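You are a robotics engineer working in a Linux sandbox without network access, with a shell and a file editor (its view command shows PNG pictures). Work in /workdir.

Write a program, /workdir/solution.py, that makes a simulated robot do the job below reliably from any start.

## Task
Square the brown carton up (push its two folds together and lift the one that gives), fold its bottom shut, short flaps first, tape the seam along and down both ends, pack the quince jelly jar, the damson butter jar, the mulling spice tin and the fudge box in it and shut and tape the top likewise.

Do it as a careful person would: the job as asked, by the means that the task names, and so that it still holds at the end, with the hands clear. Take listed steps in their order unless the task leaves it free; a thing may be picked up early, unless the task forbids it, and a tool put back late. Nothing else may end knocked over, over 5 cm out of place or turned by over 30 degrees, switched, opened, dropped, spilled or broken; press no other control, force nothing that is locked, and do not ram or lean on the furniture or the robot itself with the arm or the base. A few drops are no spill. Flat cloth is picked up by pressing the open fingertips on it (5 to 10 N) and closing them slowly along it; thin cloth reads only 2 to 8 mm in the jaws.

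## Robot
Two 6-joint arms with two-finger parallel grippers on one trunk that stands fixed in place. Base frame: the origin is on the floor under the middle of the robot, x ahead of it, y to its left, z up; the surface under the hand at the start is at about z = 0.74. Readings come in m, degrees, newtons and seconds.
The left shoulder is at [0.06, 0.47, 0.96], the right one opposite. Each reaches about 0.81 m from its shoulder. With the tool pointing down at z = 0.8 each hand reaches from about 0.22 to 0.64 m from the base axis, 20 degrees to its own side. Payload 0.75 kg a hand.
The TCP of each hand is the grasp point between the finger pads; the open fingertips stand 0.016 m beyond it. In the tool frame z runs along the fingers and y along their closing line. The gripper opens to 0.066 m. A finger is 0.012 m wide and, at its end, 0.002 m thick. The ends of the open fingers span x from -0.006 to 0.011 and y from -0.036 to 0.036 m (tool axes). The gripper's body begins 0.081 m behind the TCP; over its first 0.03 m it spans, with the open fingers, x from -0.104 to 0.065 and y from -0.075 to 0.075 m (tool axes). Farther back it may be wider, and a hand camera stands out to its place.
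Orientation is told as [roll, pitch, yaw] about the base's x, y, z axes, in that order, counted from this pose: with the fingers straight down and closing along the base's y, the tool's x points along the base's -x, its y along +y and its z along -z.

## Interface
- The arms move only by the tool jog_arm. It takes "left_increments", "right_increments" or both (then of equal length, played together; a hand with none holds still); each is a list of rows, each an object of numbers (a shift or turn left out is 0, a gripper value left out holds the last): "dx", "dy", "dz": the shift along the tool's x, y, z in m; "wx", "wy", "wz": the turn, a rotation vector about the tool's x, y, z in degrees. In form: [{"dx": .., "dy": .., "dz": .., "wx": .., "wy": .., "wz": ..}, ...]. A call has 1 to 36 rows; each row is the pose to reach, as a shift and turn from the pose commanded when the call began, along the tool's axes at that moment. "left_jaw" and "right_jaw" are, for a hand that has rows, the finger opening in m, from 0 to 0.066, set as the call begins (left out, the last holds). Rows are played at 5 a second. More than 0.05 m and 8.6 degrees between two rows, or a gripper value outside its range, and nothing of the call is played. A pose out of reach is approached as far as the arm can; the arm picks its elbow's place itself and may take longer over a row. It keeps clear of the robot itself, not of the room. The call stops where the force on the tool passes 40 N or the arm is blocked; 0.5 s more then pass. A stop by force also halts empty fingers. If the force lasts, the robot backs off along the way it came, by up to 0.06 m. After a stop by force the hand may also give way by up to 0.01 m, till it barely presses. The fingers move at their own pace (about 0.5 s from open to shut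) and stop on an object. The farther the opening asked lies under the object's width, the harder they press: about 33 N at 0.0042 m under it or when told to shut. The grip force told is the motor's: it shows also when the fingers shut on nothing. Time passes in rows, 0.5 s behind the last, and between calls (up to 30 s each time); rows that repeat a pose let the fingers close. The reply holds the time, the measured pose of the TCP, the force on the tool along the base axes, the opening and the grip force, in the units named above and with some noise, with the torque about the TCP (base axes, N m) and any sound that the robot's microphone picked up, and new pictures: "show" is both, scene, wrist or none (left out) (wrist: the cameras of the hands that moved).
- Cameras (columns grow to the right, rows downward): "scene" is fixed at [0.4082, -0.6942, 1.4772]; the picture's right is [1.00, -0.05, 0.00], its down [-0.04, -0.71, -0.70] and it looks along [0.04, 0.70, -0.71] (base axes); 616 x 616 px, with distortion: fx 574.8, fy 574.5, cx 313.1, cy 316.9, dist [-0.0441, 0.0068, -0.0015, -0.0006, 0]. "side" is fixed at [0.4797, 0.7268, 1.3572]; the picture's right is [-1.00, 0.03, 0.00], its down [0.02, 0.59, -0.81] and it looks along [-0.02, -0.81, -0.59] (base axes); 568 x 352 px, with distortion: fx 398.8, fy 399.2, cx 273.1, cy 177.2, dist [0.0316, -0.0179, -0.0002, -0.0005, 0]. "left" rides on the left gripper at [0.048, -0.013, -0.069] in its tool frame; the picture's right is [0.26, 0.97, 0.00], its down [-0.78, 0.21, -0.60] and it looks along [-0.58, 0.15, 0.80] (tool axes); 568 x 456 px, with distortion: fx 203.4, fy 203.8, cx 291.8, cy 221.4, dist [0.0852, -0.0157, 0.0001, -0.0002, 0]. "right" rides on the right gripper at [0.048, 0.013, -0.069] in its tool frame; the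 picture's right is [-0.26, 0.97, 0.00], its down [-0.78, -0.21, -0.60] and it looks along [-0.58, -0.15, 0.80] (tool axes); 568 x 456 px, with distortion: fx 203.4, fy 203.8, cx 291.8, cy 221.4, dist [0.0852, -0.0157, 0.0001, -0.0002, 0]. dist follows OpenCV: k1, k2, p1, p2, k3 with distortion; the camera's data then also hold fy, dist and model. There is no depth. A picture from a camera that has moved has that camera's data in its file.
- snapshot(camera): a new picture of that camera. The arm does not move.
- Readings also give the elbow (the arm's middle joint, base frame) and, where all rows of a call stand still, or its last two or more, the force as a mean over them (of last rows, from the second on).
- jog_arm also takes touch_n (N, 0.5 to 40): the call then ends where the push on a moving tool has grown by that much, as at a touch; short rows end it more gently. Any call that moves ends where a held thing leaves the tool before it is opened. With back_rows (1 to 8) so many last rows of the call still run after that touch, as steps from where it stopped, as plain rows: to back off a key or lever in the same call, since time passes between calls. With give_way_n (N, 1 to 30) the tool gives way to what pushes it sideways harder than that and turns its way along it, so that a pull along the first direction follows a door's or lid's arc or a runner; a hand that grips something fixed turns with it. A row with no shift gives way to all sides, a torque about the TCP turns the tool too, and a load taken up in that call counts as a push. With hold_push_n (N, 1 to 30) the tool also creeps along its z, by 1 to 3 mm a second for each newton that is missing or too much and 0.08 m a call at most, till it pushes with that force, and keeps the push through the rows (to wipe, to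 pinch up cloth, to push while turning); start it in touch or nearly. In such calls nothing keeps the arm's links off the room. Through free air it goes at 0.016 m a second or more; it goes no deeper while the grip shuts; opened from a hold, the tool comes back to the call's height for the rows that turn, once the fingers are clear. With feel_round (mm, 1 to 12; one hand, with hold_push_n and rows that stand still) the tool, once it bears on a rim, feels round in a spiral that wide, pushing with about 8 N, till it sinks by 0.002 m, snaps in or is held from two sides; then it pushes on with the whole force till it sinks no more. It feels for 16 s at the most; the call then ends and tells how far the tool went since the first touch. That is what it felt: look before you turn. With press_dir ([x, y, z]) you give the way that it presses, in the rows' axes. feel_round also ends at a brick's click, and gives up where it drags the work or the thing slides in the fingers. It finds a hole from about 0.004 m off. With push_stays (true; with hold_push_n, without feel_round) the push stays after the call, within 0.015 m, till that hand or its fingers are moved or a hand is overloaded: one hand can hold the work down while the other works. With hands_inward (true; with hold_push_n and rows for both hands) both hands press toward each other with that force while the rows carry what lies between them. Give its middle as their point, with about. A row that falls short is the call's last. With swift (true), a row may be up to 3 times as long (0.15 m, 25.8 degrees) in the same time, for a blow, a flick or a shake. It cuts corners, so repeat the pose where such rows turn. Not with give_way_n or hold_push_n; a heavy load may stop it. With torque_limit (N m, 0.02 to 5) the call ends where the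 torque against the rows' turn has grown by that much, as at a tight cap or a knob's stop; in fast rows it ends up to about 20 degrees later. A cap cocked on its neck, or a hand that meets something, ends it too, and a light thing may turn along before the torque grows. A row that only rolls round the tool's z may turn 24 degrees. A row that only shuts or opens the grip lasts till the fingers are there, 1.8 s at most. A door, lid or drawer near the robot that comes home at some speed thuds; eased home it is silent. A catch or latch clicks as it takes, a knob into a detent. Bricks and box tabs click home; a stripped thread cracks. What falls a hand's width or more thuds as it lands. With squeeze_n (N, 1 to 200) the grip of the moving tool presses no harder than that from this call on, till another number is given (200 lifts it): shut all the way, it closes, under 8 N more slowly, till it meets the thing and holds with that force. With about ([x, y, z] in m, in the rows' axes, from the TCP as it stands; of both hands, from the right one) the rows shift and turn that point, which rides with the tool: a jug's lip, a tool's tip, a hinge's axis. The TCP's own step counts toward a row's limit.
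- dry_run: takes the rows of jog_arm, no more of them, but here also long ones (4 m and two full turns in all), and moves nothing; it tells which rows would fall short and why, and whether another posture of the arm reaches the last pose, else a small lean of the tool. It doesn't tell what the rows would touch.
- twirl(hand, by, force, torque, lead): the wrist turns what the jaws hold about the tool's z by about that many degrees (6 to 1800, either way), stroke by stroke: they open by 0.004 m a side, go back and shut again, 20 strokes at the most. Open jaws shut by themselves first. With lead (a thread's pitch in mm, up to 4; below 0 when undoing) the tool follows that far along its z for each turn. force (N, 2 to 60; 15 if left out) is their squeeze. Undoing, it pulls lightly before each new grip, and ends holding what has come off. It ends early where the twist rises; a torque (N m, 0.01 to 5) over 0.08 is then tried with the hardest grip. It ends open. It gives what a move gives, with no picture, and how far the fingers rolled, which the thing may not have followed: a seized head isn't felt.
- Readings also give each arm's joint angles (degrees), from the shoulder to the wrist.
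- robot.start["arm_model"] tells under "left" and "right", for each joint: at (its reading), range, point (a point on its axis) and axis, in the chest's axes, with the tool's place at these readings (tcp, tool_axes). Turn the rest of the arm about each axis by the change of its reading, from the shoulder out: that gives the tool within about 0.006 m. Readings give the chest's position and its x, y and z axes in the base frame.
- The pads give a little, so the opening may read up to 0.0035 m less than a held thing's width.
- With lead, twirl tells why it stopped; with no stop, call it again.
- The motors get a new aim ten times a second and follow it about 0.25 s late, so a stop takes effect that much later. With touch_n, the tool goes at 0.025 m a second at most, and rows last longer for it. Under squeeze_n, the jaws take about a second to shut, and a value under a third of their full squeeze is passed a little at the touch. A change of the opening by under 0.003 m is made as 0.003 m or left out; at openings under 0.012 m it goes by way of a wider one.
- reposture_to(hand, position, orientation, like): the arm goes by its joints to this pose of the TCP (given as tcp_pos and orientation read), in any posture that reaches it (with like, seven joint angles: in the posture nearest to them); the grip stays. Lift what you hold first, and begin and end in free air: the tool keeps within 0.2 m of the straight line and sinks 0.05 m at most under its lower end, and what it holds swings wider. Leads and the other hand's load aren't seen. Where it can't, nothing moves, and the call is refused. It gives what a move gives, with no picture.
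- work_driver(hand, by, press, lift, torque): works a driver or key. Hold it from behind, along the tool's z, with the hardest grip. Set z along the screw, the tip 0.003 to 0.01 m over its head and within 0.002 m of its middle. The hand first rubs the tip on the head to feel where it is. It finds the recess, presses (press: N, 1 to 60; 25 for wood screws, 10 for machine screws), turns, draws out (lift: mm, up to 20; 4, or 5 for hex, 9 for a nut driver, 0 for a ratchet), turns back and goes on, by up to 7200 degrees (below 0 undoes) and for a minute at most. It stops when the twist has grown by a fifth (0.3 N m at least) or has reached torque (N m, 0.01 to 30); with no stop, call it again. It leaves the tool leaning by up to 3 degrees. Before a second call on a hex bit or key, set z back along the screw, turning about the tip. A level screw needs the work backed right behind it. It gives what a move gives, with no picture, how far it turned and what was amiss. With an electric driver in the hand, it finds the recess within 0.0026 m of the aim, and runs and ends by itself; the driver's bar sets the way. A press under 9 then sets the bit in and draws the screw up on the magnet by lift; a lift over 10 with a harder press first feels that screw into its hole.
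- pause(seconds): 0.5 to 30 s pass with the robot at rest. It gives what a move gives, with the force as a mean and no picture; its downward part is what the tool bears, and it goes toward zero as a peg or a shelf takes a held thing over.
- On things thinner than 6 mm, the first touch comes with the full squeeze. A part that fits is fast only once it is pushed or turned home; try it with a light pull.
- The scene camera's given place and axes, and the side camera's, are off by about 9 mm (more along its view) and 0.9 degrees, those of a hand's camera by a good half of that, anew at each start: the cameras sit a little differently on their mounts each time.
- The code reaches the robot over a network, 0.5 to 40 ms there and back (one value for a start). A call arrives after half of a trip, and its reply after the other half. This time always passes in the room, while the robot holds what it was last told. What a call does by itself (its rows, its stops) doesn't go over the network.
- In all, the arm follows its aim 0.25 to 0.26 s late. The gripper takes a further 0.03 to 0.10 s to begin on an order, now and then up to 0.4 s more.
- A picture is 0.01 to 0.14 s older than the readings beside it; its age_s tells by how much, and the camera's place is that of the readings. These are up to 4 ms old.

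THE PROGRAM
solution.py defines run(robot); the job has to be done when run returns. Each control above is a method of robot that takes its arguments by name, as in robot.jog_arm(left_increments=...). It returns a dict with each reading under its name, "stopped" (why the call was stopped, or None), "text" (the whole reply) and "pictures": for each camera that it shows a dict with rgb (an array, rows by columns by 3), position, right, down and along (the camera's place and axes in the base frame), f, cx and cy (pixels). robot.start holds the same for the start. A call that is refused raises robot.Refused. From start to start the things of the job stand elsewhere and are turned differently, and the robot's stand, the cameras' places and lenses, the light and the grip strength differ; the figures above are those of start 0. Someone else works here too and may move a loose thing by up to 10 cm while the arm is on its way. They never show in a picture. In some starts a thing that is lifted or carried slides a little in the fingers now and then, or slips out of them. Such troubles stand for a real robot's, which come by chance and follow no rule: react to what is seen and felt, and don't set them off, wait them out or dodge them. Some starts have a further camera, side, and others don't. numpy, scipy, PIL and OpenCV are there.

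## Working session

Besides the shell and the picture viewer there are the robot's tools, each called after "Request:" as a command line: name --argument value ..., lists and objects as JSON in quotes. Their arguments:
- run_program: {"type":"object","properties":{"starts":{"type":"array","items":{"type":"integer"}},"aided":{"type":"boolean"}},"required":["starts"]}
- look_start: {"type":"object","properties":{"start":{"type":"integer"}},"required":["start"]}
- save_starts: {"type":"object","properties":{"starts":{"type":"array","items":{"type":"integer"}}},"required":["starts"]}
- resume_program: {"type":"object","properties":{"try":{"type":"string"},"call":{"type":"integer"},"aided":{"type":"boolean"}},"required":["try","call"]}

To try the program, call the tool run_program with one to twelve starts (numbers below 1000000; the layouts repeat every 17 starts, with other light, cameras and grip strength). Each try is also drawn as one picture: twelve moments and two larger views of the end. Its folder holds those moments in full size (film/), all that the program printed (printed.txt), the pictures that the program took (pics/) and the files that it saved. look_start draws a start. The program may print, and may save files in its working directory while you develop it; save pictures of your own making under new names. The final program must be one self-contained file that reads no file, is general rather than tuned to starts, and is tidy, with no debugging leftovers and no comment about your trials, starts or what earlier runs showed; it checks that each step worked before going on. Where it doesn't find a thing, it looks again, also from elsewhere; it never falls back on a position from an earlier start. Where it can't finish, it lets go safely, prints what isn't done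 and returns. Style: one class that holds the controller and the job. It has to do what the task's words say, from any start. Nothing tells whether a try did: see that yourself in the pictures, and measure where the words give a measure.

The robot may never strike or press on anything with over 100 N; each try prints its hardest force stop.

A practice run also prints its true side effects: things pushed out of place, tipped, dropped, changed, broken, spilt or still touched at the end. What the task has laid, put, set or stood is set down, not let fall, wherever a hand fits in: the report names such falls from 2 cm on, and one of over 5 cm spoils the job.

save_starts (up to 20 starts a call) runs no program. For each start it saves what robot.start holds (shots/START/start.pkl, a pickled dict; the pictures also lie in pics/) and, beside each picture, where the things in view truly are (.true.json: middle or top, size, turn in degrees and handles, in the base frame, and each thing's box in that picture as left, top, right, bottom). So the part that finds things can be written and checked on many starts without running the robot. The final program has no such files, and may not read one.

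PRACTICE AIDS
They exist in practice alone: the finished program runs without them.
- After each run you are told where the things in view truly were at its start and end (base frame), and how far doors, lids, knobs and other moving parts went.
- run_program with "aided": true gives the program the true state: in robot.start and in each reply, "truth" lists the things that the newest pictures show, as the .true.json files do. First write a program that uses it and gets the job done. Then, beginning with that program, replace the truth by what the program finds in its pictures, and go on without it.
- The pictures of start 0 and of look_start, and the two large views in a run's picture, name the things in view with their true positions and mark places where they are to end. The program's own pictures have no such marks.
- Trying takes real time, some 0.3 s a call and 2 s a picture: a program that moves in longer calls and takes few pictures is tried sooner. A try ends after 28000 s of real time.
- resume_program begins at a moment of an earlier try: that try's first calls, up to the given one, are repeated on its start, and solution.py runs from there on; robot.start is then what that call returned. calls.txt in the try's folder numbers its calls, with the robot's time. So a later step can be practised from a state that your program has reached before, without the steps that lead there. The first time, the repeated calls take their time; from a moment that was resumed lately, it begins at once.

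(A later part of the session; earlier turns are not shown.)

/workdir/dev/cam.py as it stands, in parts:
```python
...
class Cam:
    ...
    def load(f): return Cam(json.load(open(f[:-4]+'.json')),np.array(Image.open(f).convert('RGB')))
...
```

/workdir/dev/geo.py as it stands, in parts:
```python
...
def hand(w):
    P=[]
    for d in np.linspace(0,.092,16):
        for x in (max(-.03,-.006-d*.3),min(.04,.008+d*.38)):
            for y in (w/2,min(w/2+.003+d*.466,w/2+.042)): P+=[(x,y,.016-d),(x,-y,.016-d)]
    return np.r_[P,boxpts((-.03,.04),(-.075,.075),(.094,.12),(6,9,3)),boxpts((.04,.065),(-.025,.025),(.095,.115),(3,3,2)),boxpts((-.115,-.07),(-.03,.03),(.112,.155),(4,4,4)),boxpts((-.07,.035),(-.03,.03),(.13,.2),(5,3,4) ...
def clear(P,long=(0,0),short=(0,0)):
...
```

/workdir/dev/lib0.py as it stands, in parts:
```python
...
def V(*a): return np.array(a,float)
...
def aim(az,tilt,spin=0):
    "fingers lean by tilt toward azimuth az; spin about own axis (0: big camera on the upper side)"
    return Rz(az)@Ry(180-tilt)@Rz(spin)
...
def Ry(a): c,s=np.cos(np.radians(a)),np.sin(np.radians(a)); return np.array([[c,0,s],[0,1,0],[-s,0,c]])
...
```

View /tmp/m.png

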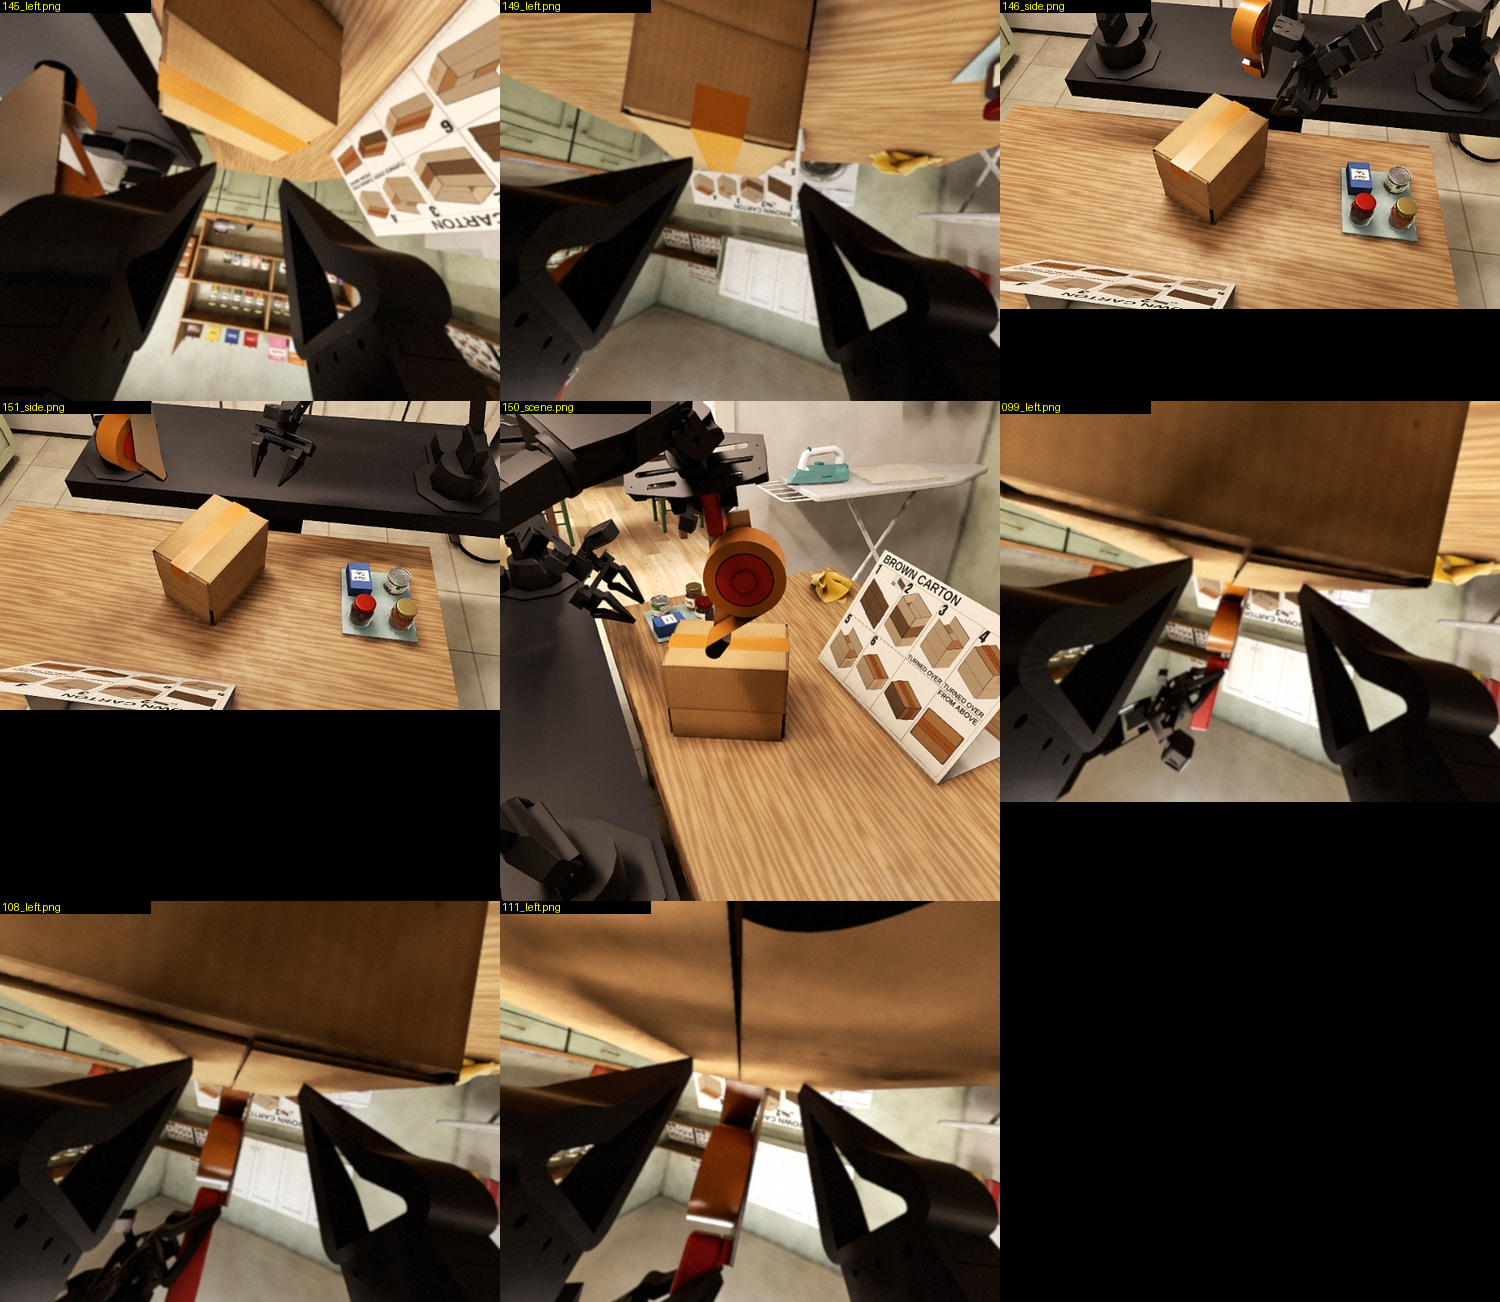

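```bash
cd /workdir/dev; cat an5.py; cat > an7.py <<'E'
import json,numpy as np
for k in range(17):
    T={}
    for c in ('scene','side','left','right'):
        try:
            for t in json.load(open(f'/workdir/shots/{k}/pics/000_{c}.true.json'))['things']: T[t['name']]=t
        except FileNotFoundError: pass
    s=f"{k:2d} C{T['brown carton']['centre'][:2]} "
    for n in ('quince jelly jar','damson butter jar','mulling spice tin','fudge box','preserves board','red tape gun'):
        t=T.get(n); s+=f"{n.split()[0][:3]}({t['centre'][0]:.2f},{t['centre'][1]:.2f})"+(f"{t['yaw']:.0f} " if n[0] in 'fpr' else ' ') if t else n[:3]+'? '
    print(s,[ (n[:8],t['centre'][:2]) for n,t in T.items() if not any(w in n for w in ('carton','jar','tin','fudge','board','gun'))])
E
python3 an7.py
```

```text
from geo import *
def ev(c,A,a,b,zt,t,s,w,long,short):
    R=Ry(-s)@aim(-90,t); p=V(a,b,zt)-.016*R[:,2]
    q=ik('left',V(*c,.748)+Rz(A)@p,Rz(A)@R)
    return round(1000*clear(p+hand(w)@R.T,long,short)),(None if q is None else q.round().astype(int))
for long in (35,55):
  for short in (0,50):
    print('long',long,'short',short)
    for name,a,zt,w in (('fudge',.055,.03,.06),('tin',-.055,.042,.06),('push',.045,.02,0.),('push',.04,.02,0.),('fudge0',.03,.026,.06),('fudge00',.0,.026,.06),('tin0',0,.04,.06),('jar',0,.06,.06)):
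        r=[]
        for t in range(0,36,5):
          for s in range(0,36,5):
            for b in np.arange(-.04,.041,.01):
                if 'fudge' in name and abs(b)>.031: continue
                k,q=ev((.33,-.06),0,a,b,zt,t,s*np.sign(a),w,(long,long),(short,short))
                if q is not None and q[2]>22: r.append((k,-s,t,round(b,2),q.tolist()))
        r.sort(reverse=True); print('  ',name,a,r[0],r[1][:4],r[2][:4])
 0 C[0.47, -0.14] qui(0.62,0.32) dam(0.61,0.23) mul(0.52,0.32) fud(0.51,0.23)-89 pre? red?  []
 1 C[0.42, -0.14] qui(0.46,0.31) dam(0.46,0.22) mul(0.36,0.31) fud(0.36,0.22)-87 pre(0.41,0.27)-90 red?  []
 2 C[0.47, -0.19] qui(0.49,0.15) dam(0.41,0.20) mul(0.54,0.24) fud(0.46,0.28)151 pre(0.47,0.22)148 red?  []
 3 C[0.37, -0.19] qui(0.37,0.18) dam(0.40,0.27) mul(0.47,0.16) fud(0.49,0.25)79 pre(0.43,0.22)76 red?  []
 4 C[0.37, -0.04] qui(0.45,0.36) dam(0.45,0.27) mul(0.35,0.35) fud(0.35,0.26)-82 pre(0.40,0.31)-85 red?  []
 5 C[0.42, -0.14] qui(0.54,0.29) dam(0.52,0.20) mul(0.44,0.31) fud(0.42,0.22)-99 pre(0.48,0.25)-102 red?  []
 6 C[0.37, -0.14] qui(0.35,0.19) dam(0.26,0.18) mul(0.35,0.29) fud(0.26,0.28)-176 pre? red?  []
 7 C[0.47, -0.09] qui(0.57,0.35) dam(0.55,0.26) mul(0.48,0.38) fud(0.45,0.29)-104 pre(0.51,0.32)-107 red?  []
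 8 C[0.42, -0.14] qui(0.51,0.24) dam(0.51,0.15) mul(0.41,0.25) fud(0.41,0.16)-88 pre? red?  []
 9 C[0.37, -0.19] qui(0.33,0.15) dam(0.32,0.24) mul(0.43,0.15) fud(0.42,0.24)96 pre(0.38,0.19)93 red?  []
10 C[0.37, -0.24] qui(0.42,0.18) dam(0.38,0.11) mul(0.34,0.23) fud(0.29,0.16)-118 pre(0.35,0.17)-121 red?  []
11 C[0.42, -0.04] qui(0.42,0.30) dam(0.33,0.32) mul(0.44,0.40) fud(0.35,0.42)173 pre(0.39,0.36)170 red?  []
12 C[0.37, -0.19] qui(0.35,0.14) dam(0.34,0.23) mul(0.45,0.16) fud(0.43,0.25)104 pre(0.39,0.20)101 red?  []
13 C[0.37, -0.24] qui(0.51,0.19) dam(0.50,0.10) mul(0.41,0.20) fud(0.40,0.11)-92 pre(0.45,0.15)-95 red?  []
14 C[0.47, -0.14] qui(0.40,0.20) dam(0.40,0.29) mul(0.50,0.20) fud(0.50,0.29)91 pre(0.45,0.25)88 red?  []
15 C[0.37, -0.09] qui(0.44,0.27) dam(0.45,0.36) mul(0.54,0.26) fud(0.55,0.35)88 pre(0.50,0.31)85 red?  []
16 C[0.37, -0.19] qui(0.45,0.17) dam(0.45,0.09) mul(0.35,0.17) fud(0.35,0.09)-87 pre(0.40,0.13)-90 red?  []
```

```bash
cd /workdir/dev; cat > an8.py <<'E'
from geo import *
def ev(a,b,zt,t,s,w,long,short,d=0):
    R=Ry(-s)@aim(-90,t); p=V(a,b,zt)-.016*R[:,2]
    return round(1000*clear(p+hand(w)@R.T,long,short))
for long in (25,40,55):
    print('long',long)
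    for name,As,zt,ss,bs in (('fudge',(.055,.065),.036,range(15,41,5),(-.025,-.015,0)),('tin',(-.055,-.065),.046,range(-35,-14,5),(-.035,-.02,0)),('jarR',(0,),.06,(0,),(-.04,)),('jarL',(0,),.06,(0,),(.03,))):
      for a in As:
        for b in bs:
          r=sorted([(ev(a,b,zt,t,s,.06,(long,long),(0,0)),-abs(s),-t) for t in range(0,36,5) for s in ss],reverse=True)
          print('  ',name,a,b,r[:3])
E
python3 an8.py
```

```text
long 25
   fudge 0.055 -0.025 [(0, -20, -20), (-2, -25, -20), (-3, -15, -15)]
   fudge 0.055 -0.015 [(-2, -15, -15), (-2, -20, -15), (-3, -25, -15)]
   fudge 0.055 0 [(-4, -15, -10), (-6, -20, -10), (-8, -25, -10)]
   fudge 0.065 -0.025 [(-2, -25, -20), (-5, -20, -20), (-5, -30, -20)]
   fudge 0.065 -0.015 [(-3, -20, -15), (-3, -25, -15), (-6, -30, -15)]
   fudge 0.065 0 [(-6, -20, -10), (-8, -25, -10), (-10, -30, -10)]
   tin -0.055 -0.035 [(5, -20, -20), (2, -20, -25), (1, -25, -25)]
   tin -0.055 -0.02 [(1, -20, -15), (-1, -15, -10), (-2, -15, -15)]
   tin -0.055 0 [(-1, -15, -10), (-2, -20, -10), (-4, -25, -10)]
   tin -0.065 -0.035 [(0, -25, -25), (-1, -25, -20), (-1, -30, -25)]
   tin -0.065 -0.02 [(-3, -20, -15), (-3, -25, -15), (-4, -25, -20)]
   tin -0.065 0 [(-2, -20, -10), (-4, -25, -10), (-6, -30, -10)]
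   jarR 0 -0.04 [(24, 0, -20), (23, 0, -15), (20, 0, -10)]
   jarL 0 0.03 [(2, 0, 0), (-8, 0, -5), (-18, 0, -10)]
long 40
   fudge 0.055 -0.025 [(7, -20, -15), (5, -25, -15), (1, -20, -20)]
   fudge 0.055 -0.015 [(3, -20, -10), (-1, -15, -10), (-1, -20, -15)]
   fudge 0.055 0 [(1, -20, -5), (0, -15, -5), (-1, -15, -10)]
   fudge 0.065 -0.025 [(4, -25, -15), (0, -25, -20), (0, -30, -15)]
   fudge 0.065 -0.015 [(-1, -25, -10), (-2, -20, -10), (-2, -25, -15)]
   fudge 0.065 0 [(0, -20, -5), (-3, -20, -10), (-3, -25, -5)]
   tin -0.055 -0.035 [(11, -25, -20), (10, -30, -20), (7, -20, -15)]
   tin -0.055 -0.02 [(7, -20, -15), (6, -20, -10), (6, -25, -15)]
   tin -0.055 0 [(7, -20, -5), (3, -20, -10), (3, -25, -5)]
   tin -0.065 -0.035 [(10, -30, -20), (6, -35, -20), (4, -25, -15)]
   tin -0.065 -0.02 [(4, -25, -15), (3, -30, -15), (3, -35, -15)]
   tin -0.065 0 [(3, -25, -5), (0, -20, -5), (0, -25, -10)]
   jarR 0 -0.04 [(24, 0, -20), (23, 0, -15), (22, 0, -25)]
   jarL 0 0.03 [(17, 0, 0), (8, 0, -5), (-2, 0, -10)]
long 55
   fudge 0.055 -0.025 [(8, -20, -10), (8, -25, -10), (8, -25, -15)]
   fudge 0.055 -0.015 [(8, -20, -10), (7, -20, -5), (5, -25, -10)]
   fudge 0.055 0 [(10, -20, -5), (6, -25, -5), (2, -20, 0)]
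   fudge 0.065 -0.025 [(8, -30, -15), (6, -25, -10), (4, -25, -15)]
   fudge 0.065 -0.015 [(5, -25, -10), (4, -30, -10), (1, -25, -5)]
   fudge 0.065 0 [(6, -25, -5), (1, -20, 0), (1, -30, -5)]
   tin -0.055 -0.035 [(17, -30, -15), (14, -25, -15), (12, -25, -10)]
   tin -0.055 -0.02 [(16, -25, -10), (12, -30, -10), (10, -20, -5)]
   tin -0.055 0 [(14, -25, -5), (10, -20, 0), (10, -20, -5)]
   tin -0.065 -0.035 [(10, -30, -15), (10, -30, -20), (10, -35, -15)]
   tin -0.065 -0.02 [(10, -30, -10), (7, -25, -5), (6, -25, -10)]
   tin -0.065 0 [(9, -30, -5), (8, -25, -5), (5, -25, 0)]
   jarR 0 -0.04 [(24, 0, -20), (24, 0, -25), (23, 0, -15)]
   jarL 0 0.03 [(17, 0, 0), (13, 0, -5), (9, 0, -10)]
```

```bash
cd /workdir/dev; python3 - <<'E'
import pickle,json
s=pickle.load(open('/workdir/shots/1/start.pkl','rb'))
print([k for k in s]); print(s['arm_model']['left']); print({k:v for k,v in s['pictures']['left'].items() if k!='rgb'})
lg=pickle.load(open('/workdir/runs/034_start1/log.pkl','rb'))
for t in lg[-1]['L']['truth']: print(t)
print(lg[-1]['L'].keys())
E
tail -3 ../runs/034_start1/calls.txt | cut -c1-200; ls ../runs/034_start1; ls ../runs/034_start1/pics | tail -8
```

```text
['stopped', 'text', 'time', 'left_tcp_pos', 'left_orientation', 'left_wrist_force', 'left_ft_torque', 'left_grip_width', 'left_grasp_force', 'left_joint angles', 'left_elbow', 'right_tcp_pos', 'right_orientation', 'right_wrist_force', 'right_ft_torque', 'right_grip_width', 'right_grasp_force', 'right_joint angles', 'right_elbow', 'chest position', 'chest axes', 'pictures', 'arm_model']
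{'at': [49.95, 5.57, 0.0, 82.05, 0.01, 93.07, 49.89], 'range': [[-175.0, 175.0], [-104.0, 70.0], [0.0, 0.0], [2.0, 178.0], [-175.0, 175.0], [-105.0, 126.0], [-175.0, 175.0]], 'point': [[0.06, 0.47, -0.048], [0.06, 0.47, 0.0], [0.06, 0.47, 0.0], [0.1169, 0.4023, 0.2928], [0.2455, 0.2494, 0.3011], [0.3098, 0.1729, 0.3053], [0.3089, 0.1739, 0.2005]], 'axis': [[0.0, 0.0, -1.0], [0.7654, 0.6435, 0.0], [0.0, 0.0, 0.0], [0.7654, 0.6435, 0.0], [-0.643, 0.7648, -0.0416], [0.7654, 0.6435, -0.0001], [0.0078, -0.0091, 0.9999]], 'slides': [False, False, False, False, False, False, False], 'tcp': [0.3083, 0.1747, 0.1055], 'tool_axes': [[-1.0, 0.0002, 0.007], [0.0003, 1.0, 0.0091], [-0.007, 0.0091, -0.9999]]}
{'position': array([0.2615, 0.1611, 1.1343]), 'right': array([-0.2559,  0.9666,  0.0103]), 'down': array([0.7799, 0.2002, 0.5931]), 'along': array([ 0.5713,  0.1598, -0.8051]), 'f': 203.4, 'cx': 291.8, 'cy': 221.4, 'fy': 203.8, 'dist': array([ 0.0852, -0.0157,  0.0001, -0.0002,  0.    ]), 'model': 'radial', 'age_s': 0.04}
{'name': 'brown carton', 'centre': [0.358, -0.203, 0.866], 'size': [0.22, 0.101, 0.004], 'yaw': -27.0, 'tilt': 90, 'foot_top_z': [0.816, 0.917]}
{'name': 'quince jelly jar', 'centre': [0.458, 0.311, 0.784], 'size': [0.054, 0.054, 0.072], 'yaw': -84.0, 'tilt': 0, 'foot_top_z': [0.748, 0.82]}
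{'name': 'brown carton inside', 'top': [0.394, -0.135, 0.911], 'size': [0.208, 0.138], 'yaw': -27.0}
{'name': 'damson butter jar', 'centre': [0.459, 0.221, 0.784], 'size': [0.054, 0.054, 0.072], 'yaw': -84.0, 'tilt': 0, 'foot_top_z': [0.748, 0.82]}
{'name': 'mulling spice tin', 'centre': [0.358, 0.31, 0.773], 'size': [0.052, 0.052, 0.05], 'yaw': -98.0, 'tilt': 0, 'foot_top_z': [0.748, 0.798]}
{'name': 'fudge box', 'centre': [0.359, 0.22, 0.766], 'size': [0.052, 0.078, 0.036], 'yaw': -87.0, 'tilt': 0, 'foot_top_z': [0.748, 0.784]}
{'name': 'red tape gun', 'centre': [0.349, -0.283, 1.169], 'size': [0.307, 0.125, 0.058], 'yaw': -23.0, 'tilt': 90, 'foot_top_z': [1.008, 1.33], 'handles': [[0.322, -0.27, 1.259]]}
{'name': 'brown carton left bottom flap', 'centre': [0.328, -0.101, 0.913], 'handles': [[0.366, -0.094, 0.913]], 'moves': 'turns', 'axis': [0.46, 0.89, 0.0], 'pivot': [0.294, -0.084, 0.913], 'now': 90.0, 'shut_open': [90.0, 0.0]}
{'name': 'brown carton left wall', 'centre': [0.294, -0.084, 0.866], 'moves': 'turns', 'axis': [0.0, 0.0, 1.0], 'pivot': [0.33, -0.018, 0.866], 'now': 89.9, 'shut_open': [90.0, 0.0]}
{'name': 'brown carton back bottom flap', 'centre': [0.411, -0.101, 0.917], 'handles': [[0.429, -0.144, 0.917]], 'moves': 'turns', 'axis': [0.89, -0.46, 0.0], 'pivot': [0.429, -0.067, 0.917], 'now': 90.3, 'shut_open': [90.0, 0.0]}
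{'name': 'brown carton front bottom flap', 'centre': [0.376, -0.169, 0.917], 'handles': [[0.358, -0.127, 0.917]], 'moves': 'turns', 'axis': [-0.89, 0.46, 0.0], 'pivot': [0.358, -0.203, 0.917], 'now': 90.3, 'shut_open': [90.0, 0.0]}
{'name': 'brown carton left top flap', 'centre': [0.294, -0.084, 0.782], 'handles': [[0.294, -0.084, 0.752]], 'moves': 'turns', 'axis': [-0.46, -0.89, 0.0], 'pivot': [0.294, -0.084, 0.82], 'now': -0.1, 'shut_open': [90.0, 0.0]}
{'name': 'brown carton back wall', 'centre': [0.429, -0.067, 0.866], 'moves': 'turns', 'axis': [0.0, 0.0, 1.0], 'pivot': [0.526, -0.119, 0.866], 'now': 90.1, 'shut_open': [90.0, 0.0]}
{'name': 'brown carton right bottom flap', 'centre': [0.459, -0.169, 0.913], 'handles': [[0.421, -0.177, 0.913]], 'moves': 'turns', 'axis': [-0.46, -0.89, 0.0], 'pivot': [0.493, -0.187, 0.913], 'now': 90.0, 'shut_open': [90.0, 0.0]}
{'name': 'brown carton back top flap', 'centre': [0.429, -0.067, 0.778], 'handles': [[0.429, -0.067, 0.748]], 'moves': 'turns', 'axis': [-0.89, 0.46, 0.0], 'pivot': [0.429, -0.067, 0.816], 'now': 0.2, 'shut_open': [90.0, 0.0]}
{'name': 'brown carton front top flap', 'centre': [0.358, -0.204, 0.778], 'handles': [[0.358, -0.204, 0.748]], 'moves': 'turns', 'axis': [0.89, -0.46, 0.0], 'pivot': [0.358, -0.203, 0.816], 'now': -0.2, 'shut_open': [90.0, 0.0]}
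dict_keys(['stopped', 'text', 'time', 'left_tcp_pos', 'left_orientation', 'left_wrist_force', 'left_ft_torque', 'left_grip_width', 'left_grasp_force', 'left_joint angles', 'left_elbow', 'right_tcp_pos', 'right_orientation', 'right_wrist_force', 'right_ft_torque', 'right_grip_width', 'right_grasp_force', 'right_joint angles', 'right_elbow', "left joints allow a turn about the tool's z of", 'chest position', 'chest axes', 'stops so far', 'truth', 'pictures', 'taken'])
123 186.2 s snapshot
124 186.2 s snapshot
125 186.3 s snapshot
calls.txt
film
film.png
log.pkl
out.txt
pics
printed.txt
solution.py
146_side.json
146_side.png
149_left.json
149_left.png
150_scene.json
150_scene.png
151_side.json
151_side.png
```

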